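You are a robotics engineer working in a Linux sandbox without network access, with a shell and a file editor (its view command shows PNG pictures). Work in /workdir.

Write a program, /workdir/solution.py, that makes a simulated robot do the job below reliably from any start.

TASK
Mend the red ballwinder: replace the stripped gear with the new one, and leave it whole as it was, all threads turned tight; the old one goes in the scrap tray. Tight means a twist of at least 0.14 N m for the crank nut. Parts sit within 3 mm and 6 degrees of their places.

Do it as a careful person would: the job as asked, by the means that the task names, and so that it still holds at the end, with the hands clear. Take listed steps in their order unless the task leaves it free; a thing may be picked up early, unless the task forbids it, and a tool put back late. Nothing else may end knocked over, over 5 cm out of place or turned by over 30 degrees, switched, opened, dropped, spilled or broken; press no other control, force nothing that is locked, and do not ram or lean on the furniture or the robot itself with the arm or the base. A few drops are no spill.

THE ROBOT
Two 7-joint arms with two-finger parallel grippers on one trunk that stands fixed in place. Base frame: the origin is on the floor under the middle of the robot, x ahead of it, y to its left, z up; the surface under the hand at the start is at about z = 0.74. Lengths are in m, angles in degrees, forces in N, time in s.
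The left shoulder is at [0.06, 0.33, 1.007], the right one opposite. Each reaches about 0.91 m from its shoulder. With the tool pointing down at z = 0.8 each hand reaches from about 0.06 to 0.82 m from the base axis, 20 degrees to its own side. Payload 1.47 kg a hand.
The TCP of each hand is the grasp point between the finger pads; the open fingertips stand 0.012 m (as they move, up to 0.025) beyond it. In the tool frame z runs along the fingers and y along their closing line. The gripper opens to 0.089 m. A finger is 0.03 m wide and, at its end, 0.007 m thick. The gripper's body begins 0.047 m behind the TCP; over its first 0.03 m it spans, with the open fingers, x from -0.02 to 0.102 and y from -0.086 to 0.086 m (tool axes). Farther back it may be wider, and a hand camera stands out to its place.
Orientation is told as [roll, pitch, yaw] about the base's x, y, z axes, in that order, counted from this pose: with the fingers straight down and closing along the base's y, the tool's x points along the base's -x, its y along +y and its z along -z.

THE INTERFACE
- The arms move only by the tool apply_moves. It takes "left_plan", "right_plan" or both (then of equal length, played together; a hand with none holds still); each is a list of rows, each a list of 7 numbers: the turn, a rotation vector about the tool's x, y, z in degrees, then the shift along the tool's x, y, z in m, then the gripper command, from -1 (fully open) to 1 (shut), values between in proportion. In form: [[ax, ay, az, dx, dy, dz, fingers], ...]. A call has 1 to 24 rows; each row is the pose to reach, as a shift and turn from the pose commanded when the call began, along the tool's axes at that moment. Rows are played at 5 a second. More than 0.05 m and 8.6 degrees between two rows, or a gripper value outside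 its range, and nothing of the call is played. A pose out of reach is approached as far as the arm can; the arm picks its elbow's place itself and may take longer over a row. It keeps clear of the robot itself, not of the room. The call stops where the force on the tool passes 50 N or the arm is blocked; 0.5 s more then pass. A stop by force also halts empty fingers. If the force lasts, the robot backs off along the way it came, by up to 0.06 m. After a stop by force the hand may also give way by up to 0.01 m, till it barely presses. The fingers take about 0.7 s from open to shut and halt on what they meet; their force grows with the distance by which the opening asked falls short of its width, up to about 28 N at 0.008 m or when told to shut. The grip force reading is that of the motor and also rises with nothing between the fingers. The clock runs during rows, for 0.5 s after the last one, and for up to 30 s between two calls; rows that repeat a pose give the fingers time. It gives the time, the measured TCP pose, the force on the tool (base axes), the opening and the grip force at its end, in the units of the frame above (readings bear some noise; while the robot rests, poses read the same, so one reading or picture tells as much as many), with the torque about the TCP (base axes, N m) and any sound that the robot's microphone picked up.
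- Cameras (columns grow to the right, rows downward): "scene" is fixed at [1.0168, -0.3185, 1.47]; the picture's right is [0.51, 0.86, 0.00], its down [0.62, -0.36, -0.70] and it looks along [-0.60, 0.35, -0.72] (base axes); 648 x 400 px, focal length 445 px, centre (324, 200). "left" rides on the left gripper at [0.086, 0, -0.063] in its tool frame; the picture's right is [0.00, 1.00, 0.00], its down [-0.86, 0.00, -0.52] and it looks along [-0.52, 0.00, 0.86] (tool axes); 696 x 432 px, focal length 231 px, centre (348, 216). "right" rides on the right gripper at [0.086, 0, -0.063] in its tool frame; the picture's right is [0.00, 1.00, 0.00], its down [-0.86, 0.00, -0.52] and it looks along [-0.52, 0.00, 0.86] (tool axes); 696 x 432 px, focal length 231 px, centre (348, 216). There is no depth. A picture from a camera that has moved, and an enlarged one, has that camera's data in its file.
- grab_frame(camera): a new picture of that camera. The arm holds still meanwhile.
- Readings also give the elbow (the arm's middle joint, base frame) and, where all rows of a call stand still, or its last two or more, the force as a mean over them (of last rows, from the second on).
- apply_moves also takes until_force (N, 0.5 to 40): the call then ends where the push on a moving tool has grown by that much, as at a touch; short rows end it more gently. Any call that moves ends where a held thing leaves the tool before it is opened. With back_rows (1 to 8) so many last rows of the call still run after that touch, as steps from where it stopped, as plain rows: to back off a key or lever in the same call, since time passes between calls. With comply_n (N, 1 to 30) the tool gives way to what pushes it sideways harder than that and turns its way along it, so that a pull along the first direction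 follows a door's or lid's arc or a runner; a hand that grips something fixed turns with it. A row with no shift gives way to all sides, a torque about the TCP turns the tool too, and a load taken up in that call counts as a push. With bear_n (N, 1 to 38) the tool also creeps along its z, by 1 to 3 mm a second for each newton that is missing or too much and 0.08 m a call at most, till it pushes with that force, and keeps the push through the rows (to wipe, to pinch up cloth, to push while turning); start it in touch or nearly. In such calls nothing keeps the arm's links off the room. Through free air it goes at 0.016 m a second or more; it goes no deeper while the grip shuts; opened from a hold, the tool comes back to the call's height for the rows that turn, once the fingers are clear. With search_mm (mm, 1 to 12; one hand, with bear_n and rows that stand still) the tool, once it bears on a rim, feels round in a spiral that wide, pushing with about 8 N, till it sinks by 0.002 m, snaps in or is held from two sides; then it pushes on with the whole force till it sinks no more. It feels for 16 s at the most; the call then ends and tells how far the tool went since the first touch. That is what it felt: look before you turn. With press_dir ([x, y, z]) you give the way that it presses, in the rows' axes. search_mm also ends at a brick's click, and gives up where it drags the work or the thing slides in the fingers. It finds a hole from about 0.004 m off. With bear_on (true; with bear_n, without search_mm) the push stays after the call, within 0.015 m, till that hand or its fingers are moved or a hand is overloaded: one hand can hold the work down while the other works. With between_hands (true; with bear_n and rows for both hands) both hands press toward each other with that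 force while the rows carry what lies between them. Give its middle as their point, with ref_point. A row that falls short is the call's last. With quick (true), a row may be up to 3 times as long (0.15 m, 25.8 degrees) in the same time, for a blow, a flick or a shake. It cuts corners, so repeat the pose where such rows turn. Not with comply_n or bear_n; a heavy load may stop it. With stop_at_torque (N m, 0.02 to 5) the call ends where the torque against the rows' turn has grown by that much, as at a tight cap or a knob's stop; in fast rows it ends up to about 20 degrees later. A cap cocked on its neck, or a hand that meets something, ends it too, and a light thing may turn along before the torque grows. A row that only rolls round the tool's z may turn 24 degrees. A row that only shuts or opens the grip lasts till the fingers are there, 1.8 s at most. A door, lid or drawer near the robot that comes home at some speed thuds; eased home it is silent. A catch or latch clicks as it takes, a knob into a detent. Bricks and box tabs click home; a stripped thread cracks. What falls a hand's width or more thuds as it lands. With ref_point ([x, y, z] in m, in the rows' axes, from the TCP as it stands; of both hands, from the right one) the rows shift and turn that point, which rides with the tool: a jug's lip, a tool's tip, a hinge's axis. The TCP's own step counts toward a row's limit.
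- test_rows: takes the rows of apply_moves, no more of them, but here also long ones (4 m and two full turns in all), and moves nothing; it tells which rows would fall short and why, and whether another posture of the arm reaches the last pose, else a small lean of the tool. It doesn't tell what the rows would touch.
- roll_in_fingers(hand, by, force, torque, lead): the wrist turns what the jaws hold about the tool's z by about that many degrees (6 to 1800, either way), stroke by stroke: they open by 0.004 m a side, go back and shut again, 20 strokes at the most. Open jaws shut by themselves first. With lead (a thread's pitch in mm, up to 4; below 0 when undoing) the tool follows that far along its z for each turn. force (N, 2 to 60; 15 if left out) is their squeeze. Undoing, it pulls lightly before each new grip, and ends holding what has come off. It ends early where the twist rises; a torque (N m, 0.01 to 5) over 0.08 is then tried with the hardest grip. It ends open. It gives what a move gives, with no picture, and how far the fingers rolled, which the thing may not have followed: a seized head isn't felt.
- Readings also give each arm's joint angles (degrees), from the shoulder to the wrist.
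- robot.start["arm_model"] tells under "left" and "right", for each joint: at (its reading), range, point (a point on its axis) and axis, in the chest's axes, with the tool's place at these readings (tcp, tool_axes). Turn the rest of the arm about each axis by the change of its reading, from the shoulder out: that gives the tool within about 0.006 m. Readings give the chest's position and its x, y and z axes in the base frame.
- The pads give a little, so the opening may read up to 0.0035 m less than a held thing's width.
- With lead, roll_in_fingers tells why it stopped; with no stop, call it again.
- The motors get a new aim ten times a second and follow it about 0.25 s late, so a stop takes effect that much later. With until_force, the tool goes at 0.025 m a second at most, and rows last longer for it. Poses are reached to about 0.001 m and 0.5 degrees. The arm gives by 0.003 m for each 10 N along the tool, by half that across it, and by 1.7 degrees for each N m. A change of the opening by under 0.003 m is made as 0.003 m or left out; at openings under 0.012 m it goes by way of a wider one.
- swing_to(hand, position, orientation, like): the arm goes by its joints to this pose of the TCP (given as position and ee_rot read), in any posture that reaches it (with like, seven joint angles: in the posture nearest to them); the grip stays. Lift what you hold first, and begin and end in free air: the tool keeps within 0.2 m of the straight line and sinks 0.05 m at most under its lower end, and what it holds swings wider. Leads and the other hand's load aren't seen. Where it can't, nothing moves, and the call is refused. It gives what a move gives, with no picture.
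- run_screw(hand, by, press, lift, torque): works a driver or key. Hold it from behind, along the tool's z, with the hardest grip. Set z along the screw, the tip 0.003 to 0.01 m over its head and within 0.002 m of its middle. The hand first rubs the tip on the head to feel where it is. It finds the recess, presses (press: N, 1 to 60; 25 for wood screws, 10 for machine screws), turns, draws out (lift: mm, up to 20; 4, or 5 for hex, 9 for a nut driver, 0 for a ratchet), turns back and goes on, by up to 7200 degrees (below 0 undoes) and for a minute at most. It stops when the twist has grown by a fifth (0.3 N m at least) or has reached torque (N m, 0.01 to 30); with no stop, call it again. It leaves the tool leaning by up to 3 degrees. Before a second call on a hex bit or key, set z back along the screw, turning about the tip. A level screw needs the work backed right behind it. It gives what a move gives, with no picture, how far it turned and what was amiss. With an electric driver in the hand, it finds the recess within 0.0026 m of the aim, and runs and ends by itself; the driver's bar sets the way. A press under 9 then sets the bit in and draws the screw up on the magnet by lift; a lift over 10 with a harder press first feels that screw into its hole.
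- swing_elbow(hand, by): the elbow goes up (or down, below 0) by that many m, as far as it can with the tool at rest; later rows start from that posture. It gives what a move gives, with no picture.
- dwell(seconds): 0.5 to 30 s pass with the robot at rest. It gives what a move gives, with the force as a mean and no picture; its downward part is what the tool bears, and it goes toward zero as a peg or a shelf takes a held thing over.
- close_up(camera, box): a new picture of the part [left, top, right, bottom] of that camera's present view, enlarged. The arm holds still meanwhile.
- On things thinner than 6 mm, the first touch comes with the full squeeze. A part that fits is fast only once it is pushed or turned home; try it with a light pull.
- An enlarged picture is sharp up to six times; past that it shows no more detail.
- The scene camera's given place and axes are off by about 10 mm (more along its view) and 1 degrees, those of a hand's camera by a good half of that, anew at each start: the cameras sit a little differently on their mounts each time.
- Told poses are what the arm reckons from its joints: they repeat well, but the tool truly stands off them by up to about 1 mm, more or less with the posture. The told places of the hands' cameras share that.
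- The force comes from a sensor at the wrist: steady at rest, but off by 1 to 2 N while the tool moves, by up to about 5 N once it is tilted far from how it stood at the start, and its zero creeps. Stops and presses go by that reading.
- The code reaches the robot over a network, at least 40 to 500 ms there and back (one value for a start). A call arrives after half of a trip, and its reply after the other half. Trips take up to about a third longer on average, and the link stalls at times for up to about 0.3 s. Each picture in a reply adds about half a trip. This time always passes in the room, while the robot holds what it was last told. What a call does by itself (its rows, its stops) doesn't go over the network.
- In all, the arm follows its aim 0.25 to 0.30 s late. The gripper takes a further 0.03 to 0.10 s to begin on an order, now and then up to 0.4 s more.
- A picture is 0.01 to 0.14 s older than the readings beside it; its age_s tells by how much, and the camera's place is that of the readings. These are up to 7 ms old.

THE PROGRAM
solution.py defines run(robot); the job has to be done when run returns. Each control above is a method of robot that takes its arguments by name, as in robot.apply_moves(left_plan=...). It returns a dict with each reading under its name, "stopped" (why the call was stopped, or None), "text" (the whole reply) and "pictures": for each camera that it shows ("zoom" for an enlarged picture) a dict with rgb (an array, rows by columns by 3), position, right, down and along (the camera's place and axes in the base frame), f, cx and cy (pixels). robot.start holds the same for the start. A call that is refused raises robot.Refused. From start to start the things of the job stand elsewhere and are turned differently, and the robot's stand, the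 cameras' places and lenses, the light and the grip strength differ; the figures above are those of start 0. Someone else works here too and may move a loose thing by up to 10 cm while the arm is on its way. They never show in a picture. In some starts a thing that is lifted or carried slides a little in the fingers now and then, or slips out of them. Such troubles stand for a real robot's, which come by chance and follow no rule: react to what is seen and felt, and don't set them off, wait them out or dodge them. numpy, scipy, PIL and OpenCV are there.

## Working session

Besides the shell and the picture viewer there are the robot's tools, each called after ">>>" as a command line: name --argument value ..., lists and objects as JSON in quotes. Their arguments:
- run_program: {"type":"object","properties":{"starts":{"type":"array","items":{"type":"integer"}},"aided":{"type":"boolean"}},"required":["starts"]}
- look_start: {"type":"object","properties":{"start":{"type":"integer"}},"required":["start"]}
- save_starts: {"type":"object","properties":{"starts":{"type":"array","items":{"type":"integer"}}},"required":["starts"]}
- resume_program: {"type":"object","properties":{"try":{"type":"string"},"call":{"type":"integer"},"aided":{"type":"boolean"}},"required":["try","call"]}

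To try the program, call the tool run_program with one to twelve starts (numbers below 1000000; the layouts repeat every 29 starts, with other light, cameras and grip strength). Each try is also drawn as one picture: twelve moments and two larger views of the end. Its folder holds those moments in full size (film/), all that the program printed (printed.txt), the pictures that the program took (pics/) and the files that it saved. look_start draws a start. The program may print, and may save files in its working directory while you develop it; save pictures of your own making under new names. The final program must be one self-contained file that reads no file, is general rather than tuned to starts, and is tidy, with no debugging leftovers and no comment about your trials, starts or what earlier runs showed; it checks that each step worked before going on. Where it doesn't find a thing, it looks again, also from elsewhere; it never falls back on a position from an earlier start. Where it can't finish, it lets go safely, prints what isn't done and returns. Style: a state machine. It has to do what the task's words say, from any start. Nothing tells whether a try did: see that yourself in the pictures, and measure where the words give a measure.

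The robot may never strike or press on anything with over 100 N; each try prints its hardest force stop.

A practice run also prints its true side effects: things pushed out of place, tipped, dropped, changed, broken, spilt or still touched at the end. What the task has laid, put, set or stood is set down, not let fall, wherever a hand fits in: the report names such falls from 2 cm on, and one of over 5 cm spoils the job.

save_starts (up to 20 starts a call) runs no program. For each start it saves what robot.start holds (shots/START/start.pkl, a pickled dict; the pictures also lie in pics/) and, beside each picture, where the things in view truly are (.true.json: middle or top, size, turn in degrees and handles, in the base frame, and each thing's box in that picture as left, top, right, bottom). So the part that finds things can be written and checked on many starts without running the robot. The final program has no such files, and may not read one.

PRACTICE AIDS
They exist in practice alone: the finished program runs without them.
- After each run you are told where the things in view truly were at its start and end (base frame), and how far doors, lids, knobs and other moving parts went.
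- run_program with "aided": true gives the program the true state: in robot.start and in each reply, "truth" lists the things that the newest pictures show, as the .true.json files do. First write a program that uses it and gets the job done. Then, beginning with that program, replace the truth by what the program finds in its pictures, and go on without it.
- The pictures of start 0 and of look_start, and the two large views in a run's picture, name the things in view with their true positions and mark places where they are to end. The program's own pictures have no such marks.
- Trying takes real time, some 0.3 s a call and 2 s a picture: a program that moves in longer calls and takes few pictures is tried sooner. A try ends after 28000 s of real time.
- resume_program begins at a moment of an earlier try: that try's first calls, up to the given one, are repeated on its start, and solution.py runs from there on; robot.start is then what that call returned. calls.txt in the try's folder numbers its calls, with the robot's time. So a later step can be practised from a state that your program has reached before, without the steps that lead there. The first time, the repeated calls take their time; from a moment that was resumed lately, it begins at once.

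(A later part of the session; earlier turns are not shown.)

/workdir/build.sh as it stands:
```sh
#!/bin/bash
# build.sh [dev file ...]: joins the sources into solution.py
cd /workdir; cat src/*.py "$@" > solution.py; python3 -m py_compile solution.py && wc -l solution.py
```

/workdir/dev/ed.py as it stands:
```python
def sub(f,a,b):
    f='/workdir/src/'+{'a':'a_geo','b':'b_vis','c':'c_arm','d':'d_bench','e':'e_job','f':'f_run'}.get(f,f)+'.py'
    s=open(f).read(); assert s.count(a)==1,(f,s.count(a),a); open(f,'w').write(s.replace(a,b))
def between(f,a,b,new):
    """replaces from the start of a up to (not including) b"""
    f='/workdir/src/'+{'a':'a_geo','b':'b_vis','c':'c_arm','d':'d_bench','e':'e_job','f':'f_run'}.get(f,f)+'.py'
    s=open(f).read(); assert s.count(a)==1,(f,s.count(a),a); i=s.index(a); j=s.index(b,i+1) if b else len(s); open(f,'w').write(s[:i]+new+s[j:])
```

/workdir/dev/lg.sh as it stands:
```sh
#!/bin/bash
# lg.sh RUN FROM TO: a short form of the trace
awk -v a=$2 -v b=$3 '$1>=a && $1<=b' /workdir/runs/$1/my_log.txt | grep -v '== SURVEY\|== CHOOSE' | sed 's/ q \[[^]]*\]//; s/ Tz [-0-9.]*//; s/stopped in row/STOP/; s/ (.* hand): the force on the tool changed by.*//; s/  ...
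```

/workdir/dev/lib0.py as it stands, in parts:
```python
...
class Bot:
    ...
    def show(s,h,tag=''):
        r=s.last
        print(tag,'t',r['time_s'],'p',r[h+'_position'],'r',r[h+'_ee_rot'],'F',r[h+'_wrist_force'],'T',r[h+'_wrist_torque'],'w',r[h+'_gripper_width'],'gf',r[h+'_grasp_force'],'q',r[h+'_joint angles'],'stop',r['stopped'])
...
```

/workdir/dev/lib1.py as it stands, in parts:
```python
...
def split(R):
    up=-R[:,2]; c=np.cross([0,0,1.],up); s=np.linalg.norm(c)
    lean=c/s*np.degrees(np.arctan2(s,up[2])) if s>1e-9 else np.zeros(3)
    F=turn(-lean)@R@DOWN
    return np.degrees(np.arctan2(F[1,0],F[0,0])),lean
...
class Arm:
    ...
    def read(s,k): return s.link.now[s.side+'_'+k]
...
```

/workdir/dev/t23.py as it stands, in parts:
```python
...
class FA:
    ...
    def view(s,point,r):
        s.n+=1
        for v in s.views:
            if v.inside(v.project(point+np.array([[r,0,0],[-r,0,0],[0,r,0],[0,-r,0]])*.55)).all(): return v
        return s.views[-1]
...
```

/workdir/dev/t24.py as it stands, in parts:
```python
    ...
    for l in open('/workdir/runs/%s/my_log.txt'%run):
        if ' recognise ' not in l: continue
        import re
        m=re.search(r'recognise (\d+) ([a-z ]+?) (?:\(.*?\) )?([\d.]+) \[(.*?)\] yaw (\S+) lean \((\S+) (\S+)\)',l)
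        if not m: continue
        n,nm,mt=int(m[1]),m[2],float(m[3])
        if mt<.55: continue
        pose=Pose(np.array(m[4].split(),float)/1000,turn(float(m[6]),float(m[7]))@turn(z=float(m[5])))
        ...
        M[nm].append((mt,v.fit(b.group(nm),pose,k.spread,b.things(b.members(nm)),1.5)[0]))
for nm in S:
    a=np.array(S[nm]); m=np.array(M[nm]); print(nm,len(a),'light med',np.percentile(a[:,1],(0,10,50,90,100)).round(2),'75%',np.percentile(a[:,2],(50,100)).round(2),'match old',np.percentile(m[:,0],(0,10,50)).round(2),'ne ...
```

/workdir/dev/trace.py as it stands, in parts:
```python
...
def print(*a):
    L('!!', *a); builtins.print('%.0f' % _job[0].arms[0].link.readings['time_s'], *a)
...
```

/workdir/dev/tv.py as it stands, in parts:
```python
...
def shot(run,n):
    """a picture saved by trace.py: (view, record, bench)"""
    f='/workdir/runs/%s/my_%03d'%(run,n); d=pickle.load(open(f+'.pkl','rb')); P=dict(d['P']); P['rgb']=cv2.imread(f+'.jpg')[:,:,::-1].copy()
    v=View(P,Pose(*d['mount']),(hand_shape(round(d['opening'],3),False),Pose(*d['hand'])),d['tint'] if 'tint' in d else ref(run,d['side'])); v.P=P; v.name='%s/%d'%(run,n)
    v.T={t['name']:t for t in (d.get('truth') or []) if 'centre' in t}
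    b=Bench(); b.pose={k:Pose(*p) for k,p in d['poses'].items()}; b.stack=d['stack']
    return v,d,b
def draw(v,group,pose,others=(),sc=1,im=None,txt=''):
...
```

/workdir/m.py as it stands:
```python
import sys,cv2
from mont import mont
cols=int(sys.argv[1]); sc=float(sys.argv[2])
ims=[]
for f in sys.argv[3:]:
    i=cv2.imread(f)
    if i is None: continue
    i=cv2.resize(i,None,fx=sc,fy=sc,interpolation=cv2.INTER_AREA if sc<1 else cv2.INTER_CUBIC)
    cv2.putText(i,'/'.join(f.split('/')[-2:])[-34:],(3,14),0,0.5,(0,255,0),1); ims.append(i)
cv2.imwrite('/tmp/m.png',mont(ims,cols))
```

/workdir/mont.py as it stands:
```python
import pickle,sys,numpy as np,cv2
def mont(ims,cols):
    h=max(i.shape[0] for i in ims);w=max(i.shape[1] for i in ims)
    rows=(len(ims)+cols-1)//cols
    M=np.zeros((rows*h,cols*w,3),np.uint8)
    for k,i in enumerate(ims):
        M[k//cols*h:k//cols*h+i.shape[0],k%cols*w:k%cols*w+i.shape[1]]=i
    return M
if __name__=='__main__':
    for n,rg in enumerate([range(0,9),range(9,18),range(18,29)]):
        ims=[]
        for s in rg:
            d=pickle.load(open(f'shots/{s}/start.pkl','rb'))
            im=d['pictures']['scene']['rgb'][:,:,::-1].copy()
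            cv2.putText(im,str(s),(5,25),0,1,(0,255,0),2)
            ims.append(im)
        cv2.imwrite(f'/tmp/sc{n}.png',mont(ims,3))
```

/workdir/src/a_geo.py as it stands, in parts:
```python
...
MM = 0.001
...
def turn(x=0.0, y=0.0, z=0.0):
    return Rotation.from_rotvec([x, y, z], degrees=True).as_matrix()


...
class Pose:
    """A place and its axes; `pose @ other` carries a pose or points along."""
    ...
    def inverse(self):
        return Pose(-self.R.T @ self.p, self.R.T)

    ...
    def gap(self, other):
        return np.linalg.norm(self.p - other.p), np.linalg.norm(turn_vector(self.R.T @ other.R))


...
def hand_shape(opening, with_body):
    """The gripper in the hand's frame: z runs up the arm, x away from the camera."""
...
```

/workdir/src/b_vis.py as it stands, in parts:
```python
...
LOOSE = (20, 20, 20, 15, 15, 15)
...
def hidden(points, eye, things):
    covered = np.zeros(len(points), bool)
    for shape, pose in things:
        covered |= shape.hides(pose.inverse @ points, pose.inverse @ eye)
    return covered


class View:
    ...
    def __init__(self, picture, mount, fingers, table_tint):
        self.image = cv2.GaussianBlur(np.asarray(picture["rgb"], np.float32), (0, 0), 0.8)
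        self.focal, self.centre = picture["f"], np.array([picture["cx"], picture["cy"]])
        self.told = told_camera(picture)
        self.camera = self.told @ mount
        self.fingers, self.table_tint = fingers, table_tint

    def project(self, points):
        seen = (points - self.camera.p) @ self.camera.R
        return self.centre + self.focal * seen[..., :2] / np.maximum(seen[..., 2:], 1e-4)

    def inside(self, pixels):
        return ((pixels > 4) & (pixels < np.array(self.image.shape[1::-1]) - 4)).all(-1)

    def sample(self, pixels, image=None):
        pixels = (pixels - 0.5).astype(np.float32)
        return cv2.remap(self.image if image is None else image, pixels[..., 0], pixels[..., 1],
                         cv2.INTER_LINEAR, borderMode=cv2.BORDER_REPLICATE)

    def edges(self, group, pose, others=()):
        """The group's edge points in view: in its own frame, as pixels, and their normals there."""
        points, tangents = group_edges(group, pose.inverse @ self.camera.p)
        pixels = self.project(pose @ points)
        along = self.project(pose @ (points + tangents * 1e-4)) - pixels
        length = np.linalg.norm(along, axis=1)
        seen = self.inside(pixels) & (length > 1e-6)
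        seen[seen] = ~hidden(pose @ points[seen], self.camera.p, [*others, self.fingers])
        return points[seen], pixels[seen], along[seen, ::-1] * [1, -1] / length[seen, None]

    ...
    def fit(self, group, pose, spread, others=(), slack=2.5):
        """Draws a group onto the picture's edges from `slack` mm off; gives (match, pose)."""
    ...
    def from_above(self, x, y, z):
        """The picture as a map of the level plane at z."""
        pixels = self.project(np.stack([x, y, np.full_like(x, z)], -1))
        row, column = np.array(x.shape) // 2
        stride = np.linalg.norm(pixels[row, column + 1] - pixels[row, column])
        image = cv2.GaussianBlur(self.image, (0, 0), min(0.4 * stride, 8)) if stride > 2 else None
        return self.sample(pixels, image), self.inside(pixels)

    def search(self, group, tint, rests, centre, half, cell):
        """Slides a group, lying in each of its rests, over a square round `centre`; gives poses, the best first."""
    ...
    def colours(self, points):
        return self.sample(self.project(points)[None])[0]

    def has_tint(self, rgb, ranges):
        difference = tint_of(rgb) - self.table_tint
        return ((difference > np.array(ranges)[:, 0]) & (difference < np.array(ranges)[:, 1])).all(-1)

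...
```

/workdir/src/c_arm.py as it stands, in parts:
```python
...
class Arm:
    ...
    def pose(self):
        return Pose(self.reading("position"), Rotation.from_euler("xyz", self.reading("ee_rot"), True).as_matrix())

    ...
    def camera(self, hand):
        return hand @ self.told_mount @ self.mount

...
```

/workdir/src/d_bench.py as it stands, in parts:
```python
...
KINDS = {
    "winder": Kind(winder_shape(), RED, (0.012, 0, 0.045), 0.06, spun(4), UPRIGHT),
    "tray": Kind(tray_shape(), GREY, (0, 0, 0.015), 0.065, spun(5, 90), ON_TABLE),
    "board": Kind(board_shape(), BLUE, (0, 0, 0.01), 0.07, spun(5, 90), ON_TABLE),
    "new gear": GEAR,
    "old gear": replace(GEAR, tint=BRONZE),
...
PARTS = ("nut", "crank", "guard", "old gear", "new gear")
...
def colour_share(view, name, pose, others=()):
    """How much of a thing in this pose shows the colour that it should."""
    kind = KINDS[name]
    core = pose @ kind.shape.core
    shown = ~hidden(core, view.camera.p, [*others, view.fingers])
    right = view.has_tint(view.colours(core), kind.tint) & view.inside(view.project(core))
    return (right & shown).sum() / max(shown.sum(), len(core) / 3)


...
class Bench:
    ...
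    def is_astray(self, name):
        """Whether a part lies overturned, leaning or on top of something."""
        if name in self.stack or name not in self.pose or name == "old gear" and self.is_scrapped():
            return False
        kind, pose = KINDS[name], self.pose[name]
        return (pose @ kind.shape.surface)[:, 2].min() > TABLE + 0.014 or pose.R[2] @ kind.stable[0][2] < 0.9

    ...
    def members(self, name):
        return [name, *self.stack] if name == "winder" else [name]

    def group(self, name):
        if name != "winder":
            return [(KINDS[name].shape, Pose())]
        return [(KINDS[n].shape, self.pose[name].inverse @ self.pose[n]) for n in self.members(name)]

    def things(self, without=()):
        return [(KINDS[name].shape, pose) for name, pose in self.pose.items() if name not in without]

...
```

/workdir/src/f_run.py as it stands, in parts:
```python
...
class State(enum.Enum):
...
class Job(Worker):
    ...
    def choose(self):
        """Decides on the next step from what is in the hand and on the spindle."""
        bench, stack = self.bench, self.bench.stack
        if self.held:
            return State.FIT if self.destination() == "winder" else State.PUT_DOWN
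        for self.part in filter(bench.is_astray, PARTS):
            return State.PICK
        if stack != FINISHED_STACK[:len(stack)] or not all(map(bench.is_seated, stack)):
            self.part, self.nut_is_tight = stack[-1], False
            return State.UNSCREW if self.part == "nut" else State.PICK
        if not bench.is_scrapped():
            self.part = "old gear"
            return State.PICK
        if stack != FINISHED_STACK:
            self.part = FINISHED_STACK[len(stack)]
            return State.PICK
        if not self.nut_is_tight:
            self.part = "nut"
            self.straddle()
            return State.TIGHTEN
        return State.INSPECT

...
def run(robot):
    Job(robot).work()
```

```bash
cd /workdir && sed -n 1,30p runs/012_start16/my_log.txt | cut -c1-150; ls runs/012_start16 | head -5
```

```text
    0.0 == SURVEY None ['old gear', 'guard', 'crank', 'nut'] real 0 cpu 0
    2.1        swing r 0  [379.6 -360.0 1077.1] yaw -55.2 lean (0.2 0.0) w 88.8 F [-0.2, 0.2, 0.3] Tz 0.020 q [-6, -30, 0, 127, 0, 83, -130] 
    6.0        apply l 15  [500.5 169.6 1020.4] yaw 0.0 lean (0.0 0.0) w 88.8 F [-0.1, 0.1, 0.1] Tz 0.000 q [67, -2, -46, 110, -2, 71, -158] 
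    6.0    pic 001 left [500.5 169.6 1020.4] yaw 0.0 lean (0.0 0.0)
    6.0    pic 002 left [500.5 169.6 1020.4] yaw 0.0 lean (0.0 0.0)
    6.0    recognise winder 0.761 [606.0 66.7 749.3] yaw -3.8 lean (0.0 0.0)
   11.8        apply l 14  [635.0 101.2 944.4] yaw 18.2 lean (0.1 -0.2) w 88.8 F [-0.1, 0.1, -0.1] Tz 0.000 q [52, 37, -44, 78, 26, 74, -154] 
   11.8    pic 003 left [635.0 101.2 944.4] yaw 18.2 lean (0.1 -0.2)
   11.8    recognise winder 0.698 [607.1 66.8 750.0] yaw -3.9 lean (0.0 0.0)
   16.2        apply l 15  [605.2 38.4 919.2] yaw 101.9 lean (0.0 0.0) w 88.8 F [0.1, 0.0, 0.0] Tz 0.000 q [65, 44, -56, 80, 37, 75, -70] 
   16.2    pic 004 left [605.2 38.4 919.2] yaw 101.9 lean (0.0 0.0)
   16.2      fit 004 winder 3 0.734
   16.2    recognise winder 0.734 [610.7 66.9 750.3] yaw -3.9 lean (-0.0 0.0)
   21.6        apply l 16  [631.1 92.9 934.4] yaw -162.6 lean (0.0 -0.1) w 88.8 F [0.0, -0.1, -0.1] Tz 0.000 q [65, 52, -71, 77, 49, 83, 14] 
   21.6    pic 005 left [631.1 92.9 934.4] yaw -162.6 lean (0.0 -0.1)
   21.6      fit 005 winder 3 0.719
   21.6    recognise winder 0.719 [610.2 70.4 750.7] yaw -3.9 lean (-0.0 -0.0)
   26.8        apply l 15  [601.0 29.4 919.0] yaw -79.2 lean (0.0 -0.2) w 88.8 F [0.1, 0.1, -0.1] Tz -0.010 q [74, 61, -80, 78, 60, 87, 100] 
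   26.8    pic 006 left [601.0 29.4 919.0] yaw -79.2 lean (0.0 -0.2)
   26.8      fit 006 winder 3 0.714
   26.8    recognise winder 0.714 [607.3 70.1 751.1] yaw -3.9 lean (0.0 -0.0)
   26.8    mount error mm 0.104
   26.8    mount left [ 2.09 -4.09 10.06] [-0.09 -0.13 -0.48] [608.8 68.4 740.0] yaw -3.5 lean (0.0 0.0)
   33.8        apply l 24  [539.3 115.0 918.9] yaw 109.3 lean (-0.1 -0.0) w 88.8 F [0.0, -0.1, 0.2] Tz -0.010 q [83, 29, -68, 107, 30, 64, -67] 
   38.2        apply l 18  [500.0 169.4 1019.4] yaw -0.1 lean (-0.3 0.0) w 88.8 F [0.1, 0.1, -0.1] Tz -0.010 q [77, -3, -56, 110, -2, 71, -157] 
   38.2    pic 007 left [500.0 169.4 1019.4] yaw -0.1 lean (-0.3 0.0)
   38.2    pic 008 left [500.0 169.4 1019.4] yaw -0.1 lean (-0.3 0.0)
   38.2      fit 008 new gear 4 0.831
   38.2    recognise new gear 0.831 [708.7 210.6 750.3] yaw 16.5 lean (-0.0 -0.2)
   38.2    pic 009 left [500.0 169.4 1019.4] yaw -0.1 lean (-0.3 0.0)
calls.txt
film.png
my_001.jpg
my_001.pkl
my_002.jpg
```

```bash
cd /workdir && python3 - <<'E'
s=open('dev/t24.py').read()
s=s.replace("        if ' recognise ' not in l: continue\n","        if ' pic ' in l: n=int(l.split()[2])\n        if ' recognise ' not in l: continue\n")
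s=s.replace(r"recognise (\d+) ([a-z ]+?)",r"recognise ()([a-z ]+?)").replace("n,nm,mt=int(m[1]),m[2]","nm,mt=m[2]")
open('dev/t24.py','w').write(s)
E
python3 dev/t24.py
```

```text
new gear 16 light med [-0.04  0.2   0.32  0.55  0.72] 75% [0.51 0.75] match old [0.77 0.8  0.84] new [0.77 0.8  0.84]
board 66 light med [-1.06 -0.36 -0.07  0.1   0.15] 75% [0.   0.39] match old [0.57 0.67 0.82] new [0.54 0.65 0.83]
tray 104 light med [-1.07 -0.23 -0.03  0.14  0.49] 75% [0.2  0.61] match old [0.56 0.57 0.67] new [0.   0.34 0.47]
winder 151 light med [-0.68 -0.53 -0.31 -0.07  0.21] 75% [-0.1   0.31] match old [0.57 0.65 0.78] new [0.56 0.63 0.77]
nut 17 light med [-0.61 -0.5  -0.3   0.12  0.44] 75% [-0.1   0.53] match old [0.62 0.65 0.69] new [0.31 0.65 0.7 ]
crank 15 light med [-0.9  -0.81 -0.52 -0.35 -0.35] 75% [-0.48 -0.19] match old [0.6  0.69 0.72] new [0.58 0.67 0.71]
guard 14 light med [-0.11  0.05  0.13  0.26  0.56] 75% [0.22 0.58] match old [0.85 0.89 0.92] new [0.85 0.89 0.92]
old gear 301 light med [-0.64 -0.46 -0.26 -0.11 -0.01] 75% [-0.14  0.05] match old [0.68 0.69 0.74] new [0.67 0.68 0.72]
```

```bash
cd /workdir && python3 - <<'E'
s=open('dev/t24.py').read()
s=s.replace("if mt<.55: continue","if mt<.55 or nm!='tray': continue")
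s=s.replace("for nm in S:","        print(run[9:],n,np.round(M[nm][-1],2),'%.2f'%v.fit(b.group(nm),pose,k.spread,[],1.5)[0],[x for x in ('board','tray') if x in b.pose and b.pose[x].gap(pose)[0]<.03],end=' | ')\nfor nm in S:")
open('/tmp/t.py','w').write(s)
E
python3 /tmp/t.py
```

```text
0 9 [0.67 0.47] 0.46 [] | 0 10 [0.66 0.46] 0.45 ['board'] | 0 10 [0.66 0.46] 0.45 ['board'] | 0 11 [0.65 0.3 ] 0.39 ['board'] | 0 11 [0.66 0.47] 0.46 ['board'] | 0 12 [0.7  0.36] 0.33 ['board'] | 0 12 [0.7  0.36] 0.33 ['board'] | 0 24 [0.68 0.47] 0.46 ['board'] | 0 24 [0.68 0.47] 0.46 ['board'] | 1 9 [0.73 0.42] 0.40 [] | 1 10 [0.71 0.42] 0.40 ['board'] | 1 10 [0.71 0.42] 0.40 ['board'] | 1 24 [0.68 0.42] 0.40 ['board'] | 1 24 [0.68 0.42] 0.40 ['board'] | 1 25 [0.57 0.88] 0.88 [] | 1 25 [0.57 0.88] 0.88 [] | 1 168 [0.6  0.87] 0.87 ['tray'] | 1 168 [0.6  0.87] 0.87 ['tray'] | 1 177 [0.69 0.42] 0.40 ['board'] | 1 177 [0.69 0.42] 0.40 ['board'] | 1 178 [0.57 0.87] 0.87 ['tray'] | 1 178 [0.57 0.87] 0.87 ['tray'] | 1 187 [0.59 0.87] 0.87 ['tray'] | 1 187 [0.59 0.87] 0.87 ['tray'] | 1 219 [0.6 0. ] 0.00 [] | 1 219 [0.59 0.69] 0.69 [] | 1 220 [0.62 0.63] 0.39 [] | 1 220 [0.63 0.63] 0.39 [] | 10 9 [0.75 0.51] 0.47 [] | 10 10 [0.74 0.51] 0.46 ['board'] | 10 10 [0.74 0.51] 0.46 ['board'] | 10 24 [0.74 0.51] 0.46 ['board'] | 10 24 [0.74 0.51] 0.46 ['board'] | 10 25 [0.56 0.  ] 0.41 [] | 10 25 [0.56 0.  ] 0.41 [] | 10 26 [0.57 0.  ] 0.48 [] | 10 26 [0.57 0.  ] 0.48 [] | 10 32 [0.74 0.51] 0.49 ['board'] | 10 32 [0.74 0.51] 0.49 ['board'] | 10 34 [0.64 0.47] 0.44 ['board'] | 10 34 [0.7 0.5] 0.46 ['board'] | 10 40 [0.71 0.52] 0.51 ['board'] | 10 40 [0.71 0.52] 0.51 ['board'] | 10 41 [0.58 0.86] 0.86 [] | 10 41 [0.58 0.86] 0.86 [] | 10 63 [0.58 0.82] 0.82 ['tray'] | 12 14 [0.71 0.39] 0.37 [] | 12 15 [0.71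 0.39] 0.36 ['board'] | 12 15 [0.71 0.39] 0.36 ['board'] | 12 17 [0.67 0.36] 0.35 ['board'] | 12 25 [0.56 0.78] 0.78 [] | 12 25 [0.56 0.78] 0.78 [] | 16 9 [0.69 0.37] 0.37 [] | 16 10 [0.67 0.38] 0.38 ['board'] | 16 10 [0.67 0.38] 0.38 ['board'] | 16 24 [0.69 0.37] 0.37 ['board'] | 16 24 [0.7  0.37] 0.37 ['board'] | 16 32 [0.69 0.49] 0.45 ['board'] | 16 32 [0.69 0.49] 0.45 ['board'] | 20 9 [0.66 0.48] 0.47 [] | 20 10 [0.74 0.48] 0.48 ['board'] | 20 10 [0.74 0.48] 0.48 ['board'] | 20 11 [0.65 0.48] 0.47 ['board'] | 20 20 [0.62 0.81] 0.81 [] | 20 20 [0.62 0.81] 0.81 [] | 20 42 [0.64 0.81] 0.81 ['tray'] | 25 9 [0.72 0.47] 0.45 [] | 25 10 [0.72 0.48] 0.47 ['board'] | 25 10 [0.72 0.48] 0.47 ['board'] | 25 11 [0.61 0.44] 0.44 ['board'] | 25 11 [0.72 0.47] 0.46 ['board'] | 25 24 [0.71 0.47] 0.45 ['board'] | 25 24 [0.71 0.47] 0.45 ['board'] | 27 9 [0.7  0.44] 0.44 [] | 27 10 [0.68 0.45] 0.45 ['board'] | 27 10 [0.68 0.45] 0.45 ['board'] | 27 24 [0.68 0.33] 0.33 ['board'] | 27 24 [0.68 0.33] 0.33 ['board'] | 28 23 [0.56 0.33] 0.33 [] | 28 23 [0.56 0.38] 0.36 [] | 28 24 [0.58 0.42] 0.36 [] | 28 24 [0.58 0.42] 0.36 [] | 3 8 [0.58 0.83] 0.83 [] | 3 11 [0.59 0.83] 0.83 [] | 3 11 [0.59 0.83] 0.83 [] | 3 20 [0.77 0.45] 0.43 [] | 3 42 [0.6  0.78] 0.78 ['tray'] | 6 9 [0.65 0.45] 0.43 [] | 6 10 [0.62 0.45] 0.43 ['board'] | 6 10 [0.62 0.45] 0.43 ['board'] | 6 20 [0.63 0.3 ] 0.30 [] | 6 24 [0.63 0.46] 0.46 ['board'] | 6 24 [0.65 0.45] 0.44 ['board'] | 6 25 [0.56 0.44] 0.44 [] | 6 25 [0.67 0.79] 0.79 [] | 8 9 [0.75 0.49] 0.46 [] | 8 10 [0.74 0.49] 0.45 ['board'] | 8 10 [0.74 0.49] 0.45 ['board'] | 8 11 [0.75 0.49] 0.29 ['board'] | 8 12 [0.74 0.5 ] 0.47 ['board'] | 8 43 [0.73 0.34] 0.31 ['board', 'tray'] | 8 43 [0.73 0.34] 0.31 ['board', 'tray'] | 8 44 [0.63 0.68] 0.49 [] | 8 44 [0.63 0.68] 0.49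 [] | tray 104 light med [-1.07 -0.23 -0.03  0.14  0.49] 75% [0.2  0.61] match old [0.56 0.57 0.67] new [0.   0.34 0.47]
```

```bash
cd /workdir && python3 - <<'E'
exec(open('dev/ed.py').read())
sub('b','''        self.fingers, self.table_tint = fingers, table_tint
''','''        self.table_tint = table_tint
        self.open = np.pad(np.ones(np.array(self.image.shape[:2]) - 8, np.uint8), 4)
        shape, hand = fingers
        for corners, _, _ in shape.solids:
            grown = corners + np.sign(corners - corners.mean(0)) * 0.3 * MM
            cv2.fillConvexPoly(self.open, cv2.convexHull(self.project(hand @ grown).astype(np.int32)), 0)
''')
sub('b','''        return ((pixels > 4) & (pixels < np.array(self.image.shape[1::-1]) - 4)).all(-1)
''','''        """Which pixels lie in the picture and not on the fingers."""
        column, row = np.moveaxis(np.clip(pixels, 0, np.array(self.open.shape[::-1]) - 1).astype(int), -1, 0)
        return self.open[row, column] > 0
''')
sub('b','[*others, self.fingers])','others)')
sub('d','''    shown = ~hidden(core, view.camera.p, [*others, view.fingers])
    right = view.has_tint(view.colours(core), kind.tint) & view.inside(view.project(core))
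    return (right & shown).sum() / max(shown.sum(), len(core) / 3)''','''    shown = ~hidden(core, view.camera.p, others) & view.inside(view.project(core))
    return (view.has_tint(view.colours(core), kind.tint) & shown).sum() / max(shown.sum(), len(core) / 3)''')
E
grep -n "view.fingers\|self.fingers" src/b_vis.py src/d_bench.py src/e_job.py; cat > /tmp/t.py <<'E'
exec(open('/workdir/dev/tv.py').read())
fs=[]
for run,n in (('012_start16',7),('012_start16',41),('012_start16',50),('012_start16',56),('012_start20',22),('012_start20',36),('012_start20',45),('012_start20',60),('012_start20',1)):
    v,d,b=shot(run,n); im=v.P['rgb'][:,:,::-1].copy(); im=cv2.convertScaleAbs(im,alpha=1.5)
    cs,_=cv2.findContours(v.open,cv2.RETR_LIST,cv2.CHAIN_APPROX_NONE); cv2.drawContours(im,cs,-1,(0,255,0),1)
    fs.append('/tmp/f%d.png'%len(fs)); cv2.imwrite(fs[-1],cv2.resize(im,(696,432)))
import os; os.system('python3 m.py 3 0.75 '+' '.join(fs))
E
python3 /tmp/t.py
```

```text
(no output)
```

View /tmp/m.png

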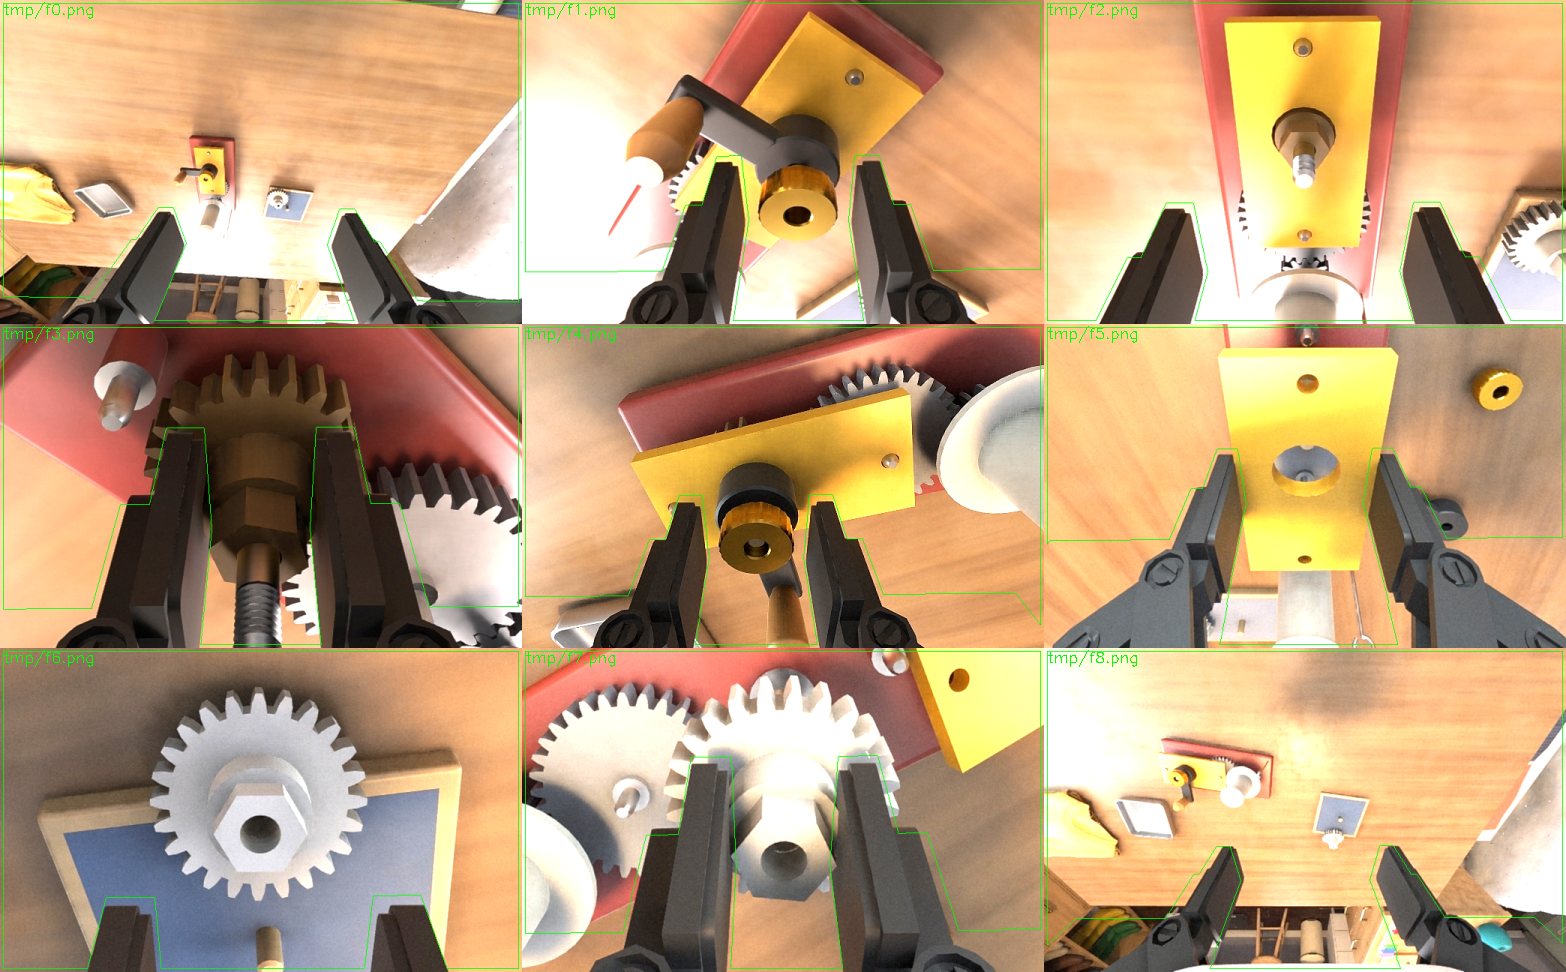

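```bash
cd /workdir && cat > /tmp/t.py <<'E'
exec(open('/workdir/dev/tv.py').read())
import collections,re
R=collections.defaultdict(list)
for run in sorted(glob.glob('/workdir/runs/012_*')):
    run=run.split('/')[-1]
    for l in open('/workdir/runs/%s/my_log.txt'%run):
        if ' pic ' in l: n=int(l.split()[2])
        m=re.search(r'   held ([a-z ]+?) \[(.*?)\] yaw (\S+) lean \((\S+) (\S+)\)',l)
        if not m: continue
        nm=m[1]; held=Pose(np.array(m[2].split(),float)/1000,turn(float(m[4]),float(m[5]))@turn(z=float(m[3])))
        v,d,b=shot(run,n); hand=Pose(*d['hand']); g=b.group(nm)
        m1,p1=v.fit(g,hand@held,LOOSE)
        v.open[4:-4,4:-4]=1; m0,p0=v.fit(g,hand@held,LOOSE,[(hand_shape(round(d['opening'],3),False),hand)])
        R[nm].append((m0,m1,p0.gap(p1)[0]*1000,(p0.inverse@p1).tilt))
for nm,r in R.items(): print(nm,len(r),np.percentile(r,(0,50,90,100),axis=0).T.round(2).tolist())
E
python3 /tmp/t.py
```

```text
nut 26 [[0.64, 0.72, 0.76, 0.79], [0.6, 0.69, 0.76, 0.8], [0.01, 0.09, 0.22, 0.41], [0.01, 0.07, 0.13, 0.22]]
crank 58 [[0.53, 0.72, 0.76, 0.77], [0.54, 0.71, 0.74, 0.77], [0.01, 0.13, 0.31, 1.13], [0.01, 0.11, 0.31, 0.74]]
guard 37 [[0.74, 0.83, 0.9, 0.92], [0.74, 0.84, 0.9, 0.92], [0.01, 0.02, 0.03, 0.04], [0.0, 0.01, 0.02, 0.08]]
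old gear 319 [[0.61, 0.75, 0.77, 0.8], [0.62, 0.77, 0.79, 0.82], [0.0, 0.02, 0.05, 0.08], [0.0, 0.03, 0.06, 0.15]]
new gear 11 [[0.72, 0.76, 0.8, 0.82], [0.71, 0.78, 0.81, 0.83], [0.01, 0.02, 0.03, 0.08], [0.0, 0.02, 0.05, 0.09]]
```

```bash
cd /workdir && python3 - <<'E'
exec(open('dev/ed.py').read())
between('b','''        self.table_tint = table_tint
''','''    def project''','''        self.fingers, self.table_tint = fingers, table_tint

    @functools.cached_property
    def uncovered(self):
        """An image that is 0 on the fingers and 1 elsewhere."""
        mask, (shape, hand) = np.ones(self.image.shape[:2], np.uint8), self.fingers
        for corners, _, _ in shape.solids:
            cv2.fillConvexPoly(mask, cv2.convexHull(self.project(hand @ corners).astype(np.int32)), 0)
        return mask

''')
between('b','''        """Which pixels lie in the picture''','''    def sample''','''        return ((pixels > 4) & (pixels < np.array(self.image.shape[1::-1]) - 4)).all(-1)

''')
sub('b','self.camera.p, others)','self.camera.p, [*others, self.fingers])')
sub('b','return self.sample(pixels, image), self.inside(pixels)','return self.sample(pixels, image), self.inside(pixels) & (cv2.erode(self.sample(pixels, self.uncovered), None) > 0)')
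sub('d','view.camera.p, others)','view.camera.p, [*others, view.fingers])')
sub('f','''        for self.part in filter(bench.is_astray, PARTS):
            return State.PICK
''','''        astray = [name for name in PARTS if bench.is_astray(name)]
        if astray:
            self.part = astray[0]
            return State.PICK
''')
E
./build.sh dev/trace.py
```

```text
1795 solution.py
```

>>> run_program --starts '[16,3]' --aided true

```text
start 16: the program ran to its end; ended at 887 s after 309 calls; force stops 0; side effects: none; picture: runs/016_start16/film.png
truly, at the start (base frame, m): ballwinder base middle [0.654, 0.066, 0.798], turned -3.0 degrees; new gear middle [0.71, 0.211, 0.765], turned 76.0 degrees; gear guard middle [0.619, 0.068, 0.78], turned -3.0 degrees; ballwinder crank middle [0.608, 0.05, 0.81], turned -3.0 degrees; crank nut middle [0.609, 0.069, 0.81], turned -3.0 degrees; scrap tray top [0.727, -0.221, 0.744], turned 106.0 degrees
truly, at the end (base frame, m): ballwinder base middle [0.654, 0.066, 0.798], turned -4.0 degrees; new gear middle [0.609, 0.069, 0.779], turned 57.0 degrees; gear guard middle [0.619, 0.069, 0.78], turned -4.0 degrees; ballwinder crank middle [0.607, 0.05, 0.81], turned -5.0 degrees; crank nut middle [0.609, 0.069, 0.81], turned 153.0 degrees; stripped gear middle [0.726, -0.22, 0.76], turned -43.0 degrees; scrap tray top [0.727, -0.221, 0.744], turned 106.0 degrees
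822 TIGHTEN: the winder isn't where it was
887 Done: the new gear is in, the nut is tight and the old gear is in the tray.

start 3: the program ran to its end; ended at 885 s after 332 calls; force stops 0; side effects: none; picture: runs/016_start3/film.png
truly, at the start (base frame, m): ballwinder base middle [0.579, 0.035, 0.798], turned -77.0 degrees; new gear middle [0.666, -0.309, 0.762], turned -147.0 degrees; gear guard middle [0.571, 0.069, 0.78], turned -77.0 degrees; ballwinder crank middle [0.55, 0.074, 0.81], turned -77.0 degrees; crank nut middle [0.569, 0.079, 0.81], turned -77.0 degrees; stripped gear middle [0.569, 0.079, 0.779], turned -77.0 degrees; scrap tray top [0.661, 0.217, 0.744], turned -85.0 degrees
truly, at the end (base frame, m): ballwinder base middle [0.579, 0.035, 0.798], turned -77.0 degrees; new gear middle [0.569, 0.079, 0.779], turned -136.0 degrees; gear guard middle [0.57, 0.07, 0.78], turned -77.0 degrees; ballwinder crank middle [0.551, 0.074, 0.81], turned -77.0 degrees; crank nut middle [0.569, 0.079, 0.81], turned -1.0 degrees; stripped gear middle [0.662, 0.215, 0.76], turned -59.0 degrees; scrap tray top [0.661, 0.217, 0.744], turned -85.0 degrees; bead organiser red lid middle [0.287, -0.549, 0.786], turned to -0.0 degrees (shut 0.0, open 110.0); bead organiser orange lid middle [0.247, -0.551, 0.786], turned to -0.0 degrees (shut 0.0, open 110.0); bead organiser yellow lid middle [0.208, -0.553, 0.786], turned to -0.0 degrees (shut 0.0, open 110.0); bead organiser green lid middle [0.168, -0.556, 0.786], turned to -0.0 degrees (shut 0.0, open 110.0); bead organiser middle [0.188, -0.557, 0.772], turned -176.0 degrees; small yellow t-shirt middle [0.653, 0.417, 0.751], its own corners (two of the hem, then the upper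 outer ends) [[0.688, 0.311, 0.754], [0.612, 0.306, 0.748], [0.588, 0.383, 0.749], [0.72, 0.393, 0.751]], the middle of its top edge [0.665, 0.307, 0.75], 27% lying open; bead organiser blue lid middle [0.129, -0.558, 0.786], turned to -0.0 degrees (shut 0.0, open 110.0)
truly, parts that move: bead organiser red lid turns from 0 (shut) to 110 (open) degrees: -0 at the start, -0 to -0 on the way, -0 at the end; bead organiser orange lid turns from 0 (shut) to 110 (open) degrees: -0 at the start, -0 to -0 on the way, -0 at the end; bead organiser yellow lid turns from 0 (shut) to 110 (open) degrees: -0 at the start, -0 to -0 on the way, -0 at the end; bead organiser green lid turns from 0 (shut) to 110 (open) degrees: -0 at the start, -0 to -0 on the way, -0 at the end; bead organiser blue lid turns from 0 (shut) to 110 (open) degrees: -0 at the start, -0 to -0 on the way, -0 at the end
635 TIGHTEN: the nut isn't where it was
821 TIGHTEN: the winder isn't where it was
885 Done: the new gear is in, the nut is tight and the old gear is in the tray.
```

```bash
cd /workdir && dev/lg.sh 016_start16 735 890 170 | grep -v 'apply' | cut -c1-170 | head -70; echo; dev/lg.sh 016_start3 590 640 170 | grep -v apply | tail -30; tail -1 runs/016_start3/my_log.txt
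```

```text
 760.5 roll_ r 0 {'by': 860.0, 'force': 22, 'lead': 1.25, 'torque': 0.22} [609.4 67.9 837.0] yaw 126.2 lean (-0.8 -0.5) w 38.8 F [0.1, -0.2, 0.5] fingers rolled: 860.0 | 
 760.5 pic 074 right [609.4 67.9 837.0] yaw 126.2 lean (-0.8 -0.5)
 760.5 recognise 074 winder () 0.667 [609.8 67.5 738.7] yaw -3.2 lean (-0.0 -0.0)
 760.5 fit 074 nut 4 0.812
 760.5 fit 074 crank 7 0.728
 760.5 stack True [609.8 67.5 738.7] yaw -3.2 lean (-0.0 -0.0)
 760.5 nut [0.2 -0.4 4.6] yaw -14.9 lean (-0.2 -0.6) True
 760.5 crank [0.1 0.9 2.7] yaw 0.7 lean (6.1 -0.9) True
 822.0 roll_ r 0 {'by': 860.0, 'force': 22, 'lead': 1.25, 'torque': 0.22} [609.8 67.8 834.9] yaw 165.8 lean (-1.2 -0.6) w 38.8 F [0.2, -0.1, 0.4] fingers rolled: 860.0 | 
 822.0 pic 075 right [609.8 67.8 834.9] yaw 165.8 lean (-1.2 -0.6)
 822.0 recognise 075 winder () 0.488 [609.7 67.8 739.6] yaw -3.6 lean (-0.0 -0.0)
 822.0 !! TIGHTEN: the winder isn't where it was
 822.0 == RECOVER nut ['new gear', 'guard', 'crank', 'nut']
 826.2 == SEARCH nut ['new gear', 'guard', 'crank', 'nut']
 830.9 pic 076 right [600.4 60.1 959.7] yaw -143.9 lean (1.8 -2.4)
 830.9 pic 077 right [600.4 60.1 959.7] yaw -143.9 lean (1.8 -2.4)
 830.9 recognise 077 winder (False,) 0.613 [609.5 67.7 739.5] yaw -3.6 lean (-0.0 0.0)
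 830.9 grip right [609.4 67.5 835.4] yaw -138.4 lean (-0.2 -0.6) held [0.0 0.0 -30.0] yaw 120.0 lean (0.0 0.0) w 0.026 -> winder left 0
 839.1 pic 078 right [608.7 68.0 885.9] yaw -138.4 lean (-0.2 -0.5)
 839.1 recognise 078 winder () 0.581 [609.4 67.9 739.8] yaw -3.5 lean (0.0 -0.0)
 839.1 fit 078 nut 4 0.703
 839.1 fit 078 crank 7 0.770
 839.1 stack True [609.4 67.9 739.8] yaw -3.5 lean (0.0 -0.0)
 839.1 nut [0.5 0.3 0.9] yaw -14.9 lean (0.1 -1.1) True
 839.1 crank [0.0 0.2 -0.4] yaw -1.1 lean (2.8 -0.2) True
 839.1 grip right [609.3 68.1 833.5] yaw -138.4 lean (0.0 -1.1) held [0.0 0.0 -30.0] yaw 120.0 lean (0.0 0.0) w 0.026 -> winder left 0
 845.4 == TIGHTEN nut ['new gear', 'guard', 'crank', 'nut']
 845.4 pic 079 right [609.2 68.1 833.4] yaw -138.4 lean (0.1 -1.1)
 845.4 recognise 079 winder () 0.777 [609.3 67.6 739.6] yaw -3.6 lean (-0.0 -0.0)
 845.4 fit 079 nut 4 0.776
 845.4 fit 079 crank 7 0.777
 845.4 stack True [609.3 67.6 739.6] yaw -3.6 lean (-0.0 -0.0)
 845.4 nut [0.2 0.2 0.5] yaw -14.9 lean (0.2 -0.3) True
 845.4 crank [-0.4 -0.3 -1.4] yaw -2.4 lean (3.4 -1.2) True
 864.6 roll_ r 0 {'by': 248.48435227433043, 'force': 22, 'lead': 1.25, 'torque': 0.22} [609.5 67.9 832.9] yaw 108.1 lean (0.2 0.1) w 39.2 F [0.1, -0.4, 0.2] fingers rolle
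 864.6 pic 080 right [609.5 67.9 832.9] yaw 108.1 lean (0.2 0.1)
 864.6 recognise 080 winder () 0.611 [609.6 67.3 739.7] yaw -3.2 lean (0.0 -0.0)
 864.6 fit 080 nut 4 0.783
 864.6 fit 080 crank 7 0.708
 864.6 stack True [609.6 67.3 739.7] yaw -3.2 lean (0.0 -0.0)
 864.6 nut [-0.1 0.6 -0.1] yaw -14.9 lean (0.1 -0.4) True
 864.6 crank [0.4 0.6 1.2] yaw -1.3 lean (2.1 -0.3) True
 868.4 == INSPECT nut ['new gear', 'guard', 'crank', 'nut']
 871.3 pic 081 right [621.7 66.5 913.8] yaw 107.6 lean (0.2 0.1)
 871.3 recognise 081 winder () 0.763 [609.4 67.5 739.8] yaw -3.4 lean (0.0 -0.0)
 871.3 fit 081 nut 4 0.696
 871.3 fit 081 crank 7 0.726
 871.3 stack True [609.3 67.5 739.8] yaw -3.4 lean (0.0 -0.0)
 871.3 nut [0.2 -0.4 0.8] yaw -0.0 lean (-0.5 -0.7) True
 871.3 crank [0.2 0.6 0.4] yaw -0.9 lean (2.0 -0.5) True
 877.4 pic 082 right [725.2 -222.4 885.3] yaw 81.4 lean (-0.1 -0.1)
 877.4 recognise 082 tray () 0.817 [726.6 -221.3 740.0] yaw 15.8 lean (0.0 0.0)
 877.4 pic 083 right [725.2 -222.4 885.3] yaw 81.4 lean (-0.1 -0.1)
 877.4 recognise 083 old gear () 0.718 [726.2 -221.5 743.7] yaw -42.9 lean (0.0 -0.1)
 886.7 swing r 0 [379.9 -359.8 1076.7] yaw -55.3 lean (0.0 0.0) w 39.2 F [0.2, -0.3, 0.1] 
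 886.7 !! Done: the new gear is in, the nut is tight and the old gear is in the tray.
 886.7 end

 590.3 pic 065 right [440.8 40.0 819.7] yaw -96.7 lean (-0.0 -0.4)
 590.3 recognise 065 nut () 0.694 [440.7 40.2 740.1] yaw -66.6 lean (0.0 0.5)
 590.3 grip right [441.0 40.2 770.0] yaw -96.6 lean (0.0 0.5) held [0.0 0.0 -30.0] yaw 30.0 lean (0.0 0.0) w 0.026 -> winder left 0
 598.2 pic 066 right [440.8 40.0 792.0] yaw -96.8 lean (-0.1 0.3)
 598.2 fit 066 nut 18 0.707
 598.2 held True nut [0.5 0.3 -30.6] yaw 30.0 lean (0.3 0.0)
 598.2 == FIT nut ['new gear', 'guard', 'crank']
 605.0 pic 067 right [565.1 66.8 853.1] yaw -107.2 lean (0.1 0.4)
 605.0 recognise 067 winder () 0.576 [569.1 80.1 741.4] yaw -77.1 lean (0.0 0.0)
 605.0 fit 067 crank 7 0.716
 605.0 fit 067 guard 4 0.826
 605.0 stack True [569.0 80.1 741.4] yaw -77.1 lean (0.0 0.0)
 605.0 crank [1.1 -0.5 -1.1] yaw -0.8 lean (4.0 0.8) True
 605.0 guard [0.4 -0.8 -1.3] yaw -0.2 lean (0.1 0.2) True
 608.5 pic 068 right [569.0 80.7 852.7] yaw -107.2 lean (0.1 0.4)
 608.5 fit 068 nut 18 0.728
 608.5 held True nut [0.4 -0.1 -30.5] yaw 30.0 lean (0.3 0.1)
 634.8 roll_ r 0 {'by': 360, 'force': 22, 'lead': 1.25, 'torque': 0.22} [569.8 81.1 841.1] yaw -127.2 lean (-0.2 0.1) w 0.0 F [-0.4, 0.0, 0.2] fingers rolled: 200.0 | str
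 634.8 == TIGHTEN nut ['new gear', 'guard', 'crank', 'nut']
 634.8 pic 069 right [569.8 81.1 841.1] yaw -127.2 lean (-0.2 0.1)
 634.8 recognise 069 winder () 0.605 [569.0 80.0 741.3] yaw -76.8 lean (0.0 0.0)
 634.8 fit 069 nut 4 0.134
 634.8 stack False [568.9 80.1 741.3] yaw -76.9 lean (0.0 0.0)
 634.8 nut [0.6 -0.0 6.4] yaw -0.0 lean (-0.1 0.1) True
 634.8 crank [1.3 -0.4 -1.1] yaw -0.7 lean (4.0 0.8) True
 634.8 !! TIGHTEN: the nut isn't where it was
 634.8 == RECOVER nut ['new gear', 'guard', 'crank']
 638.5 == SEARCH nut ['new gear', 'guard', 'crank']
  884.9 end real 2025 cpu 61
```

```bash
cd /workdir && dev/lg.sh 016_start3 608 680 330 | grep -v 'fit 0\|stack\|^ [0-9.]* \(crank\|guard\)' | head -30; cat > dev/show.py <<'E'
# show.py RUN:N[:name] ...  draws the bench (or one thing) on saved pictures
exec(open('/workdir/dev/tv.py').read())
import os
fs=[]
for a in sys.argv[1:]:
    run,n,*nm=a.split(':'); run=run if 'start' in run else run.replace('_','_start')
    v,d,b=shot(run,int(n)); im=v.P['rgb'][:,:,::-1].copy(); txt=''
    if nm:
        nm=nm[0].replace('_',' ')
        if nm=='held': g=b.group(d['part']); p=Pose(*d['hand'])@Pose(*d['held']); o=[]; sp=LOOSE
        else: g=b.group(nm); p=b.pose[nm]; o=b.things(b.members(nm))+([(KINDS[d['part']].shape,Pose(*d['hand'])@Pose(*d['held']))] if d['held'] else []); sp=KINDS[nm].spread
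        m,p=v.fit(g,p,sp,o); im=draw(v,g,p,o,txt='%.2f'%m)
    fs.append('/tmp/%s.png'%a.replace(':','_')); cv2.imwrite(fs[-1],cv2.resize(im,(696,432)))
os.system('python3 /workdir/m.py %d %s '%(min(3,len(fs)) if len(fs)!=4 else 2,0.75 if len(fs)>2 and len(fs)!=4 else 0.9)+' '.join(fs))
E
python3 dev/show.py 016_16:75:winder 016_16:78:winder 016_3:67:winder 016_3:68 016_3:69 016_3:71
```

```text
 608.5 apply r 6 [569.0 80.7 852.7] yaw -107.2 lean (0.1 0.4) w 25.2 F [-0.3, -0.2, -0.4] 
 608.5 pic 068 right [569.0 80.7 852.7] yaw -107.2 lean (0.1 0.4)
 608.5 held True nut [0.4 -0.1 -30.5] yaw 30.0 lean (0.3 0.1)
 610.0 apply r 3 [569.6 80.3 852.8] yaw -107.2 lean (0.1 0.4) w 25.2 F [-0.2, -0.2, -0.4] 
 611.1 apply r 2 {'uf': 4} [569.5 80.1 847.6] yaw -107.2 lean (0.1 0.4) w 25.2 F [-0.5, -0.4, -0.4] 
 611.9 apply r 1 [569.5 80.1 847.6] yaw -107.2 lean (0.1 0.4) w 25.2 F [-0.3, -0.1, -0.2] 
 612.7 apply r 1 {'uf': 4} [569.6 80.1 845.0] yaw -107.2 lean (0.1 0.4) w 25.2 F [-0.3, -0.2, -0.3] 
 614.5 apply r 7 {'uf': 3} [569.5 79.9 843.5] yaw -107.2 lean
 634.8 roll_ r 0 {'by': 360, 'force': 22, 'lead': 1.25, 'torque': 0.22} [569.8 81.1 841.1] yaw -127.2 lean (-0.2 0.1) w 0.0 F [-0.4, 0.0, 0.2] fingers rolled: 200.0 | strokes: 2 | stopped: the grip shut on nothing
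 634.8 == TIGHTEN nut ['new gear', 'guard', 'crank', 'nut']
 634.8 pic 069 right [569.8 81.1 841.1] yaw -127.2 lean (-0.2 0.1)
 634.8 recognise 069 winder () 0.605 [569.0 80.0 741.3] yaw -76.8 lean (0.0 0.0)
 634.8 nut [0.6 -0.0 6.4] yaw -0.0 lean (-0.1 0.1) True
 634.8 !! TIGHTEN: the nut isn't where it was
 634.8 == RECOVER nut ['new gear', 'guard', 'crank']
 638.5 apply r 7 [569.8 80.9 909.6] yaw -127.2 lean (-0.2 0.1) w 0.0 F [-0.4, -0.2, -0.1] 
 638.5 == SEARCH nut ['new gear', 'guard', 'crank']
 640.8 apply r 8 [568.5 79.9 959.8] yaw -141.3 lean (0.1 0.1) w 0.0 F [-0.3, 0.1, 0.0] 
 642.2 apply r 1 [568.9 79.6 960.0] yaw -141.3 lean (0.1 0.1) w 88.8 F [-0.3, -0.2, -0.1] 
 642.2 pic 070 right [568.9 79.6 960.0] yaw -141.3 lean (0.1 0.1)
 642.2 pic 071 right [568.9 79.6 960.0] yaw -141.3 lean (0.1 0.1)
 642.2 recognise 071 nut (False,) 0.841 [646.6 134.7 740.2] yaw 0.0 lean (0.4 -1.6)
 642.2 == PICK nut ['new gear', 'guard', 'crank']
 642.2 grip left [645.8 134.5 770.2] yaw -105.0 lean (0.4 -1.6) held [0.0 0.0 -30.0] yaw 105.0 lean (0.0 0.0) w 0.026 -> winder left 0
 649.6 swing r 0 [379.9 -360.1 1077.2] yaw -55.6 lean (0.0 0.1) w 88.8 F [-0.2, 0.0, 0.1] 
 654.8 swing l 0 [644.2 134.2 960.3] yaw -104.6 lean (-0.0 -0.1) w 36.0 F [-0.7, 0.4, -0.9] 
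 658.5 apply l 15 [644.5 133.9 820.3] yaw -104.7 lean (0.5 -1.2) w 36.0 F [-0.7, 0.2, -0.7] 
 659.3 apply l 1 [644.2 134.5 819.4] yaw -105.0 lean (0.4 -1.3) w 38.7 F [-0.7, 0.3, -1.2] 
 659.3 pic 072 left [644.2 134.5 819.4] yaw -105.0 lean (0.4 -1.3)
 659.3 recognise 072 nut () 0.755 [645.9 134.5 740.0] yaw 0.0 lean (0.0 -0.2)
```

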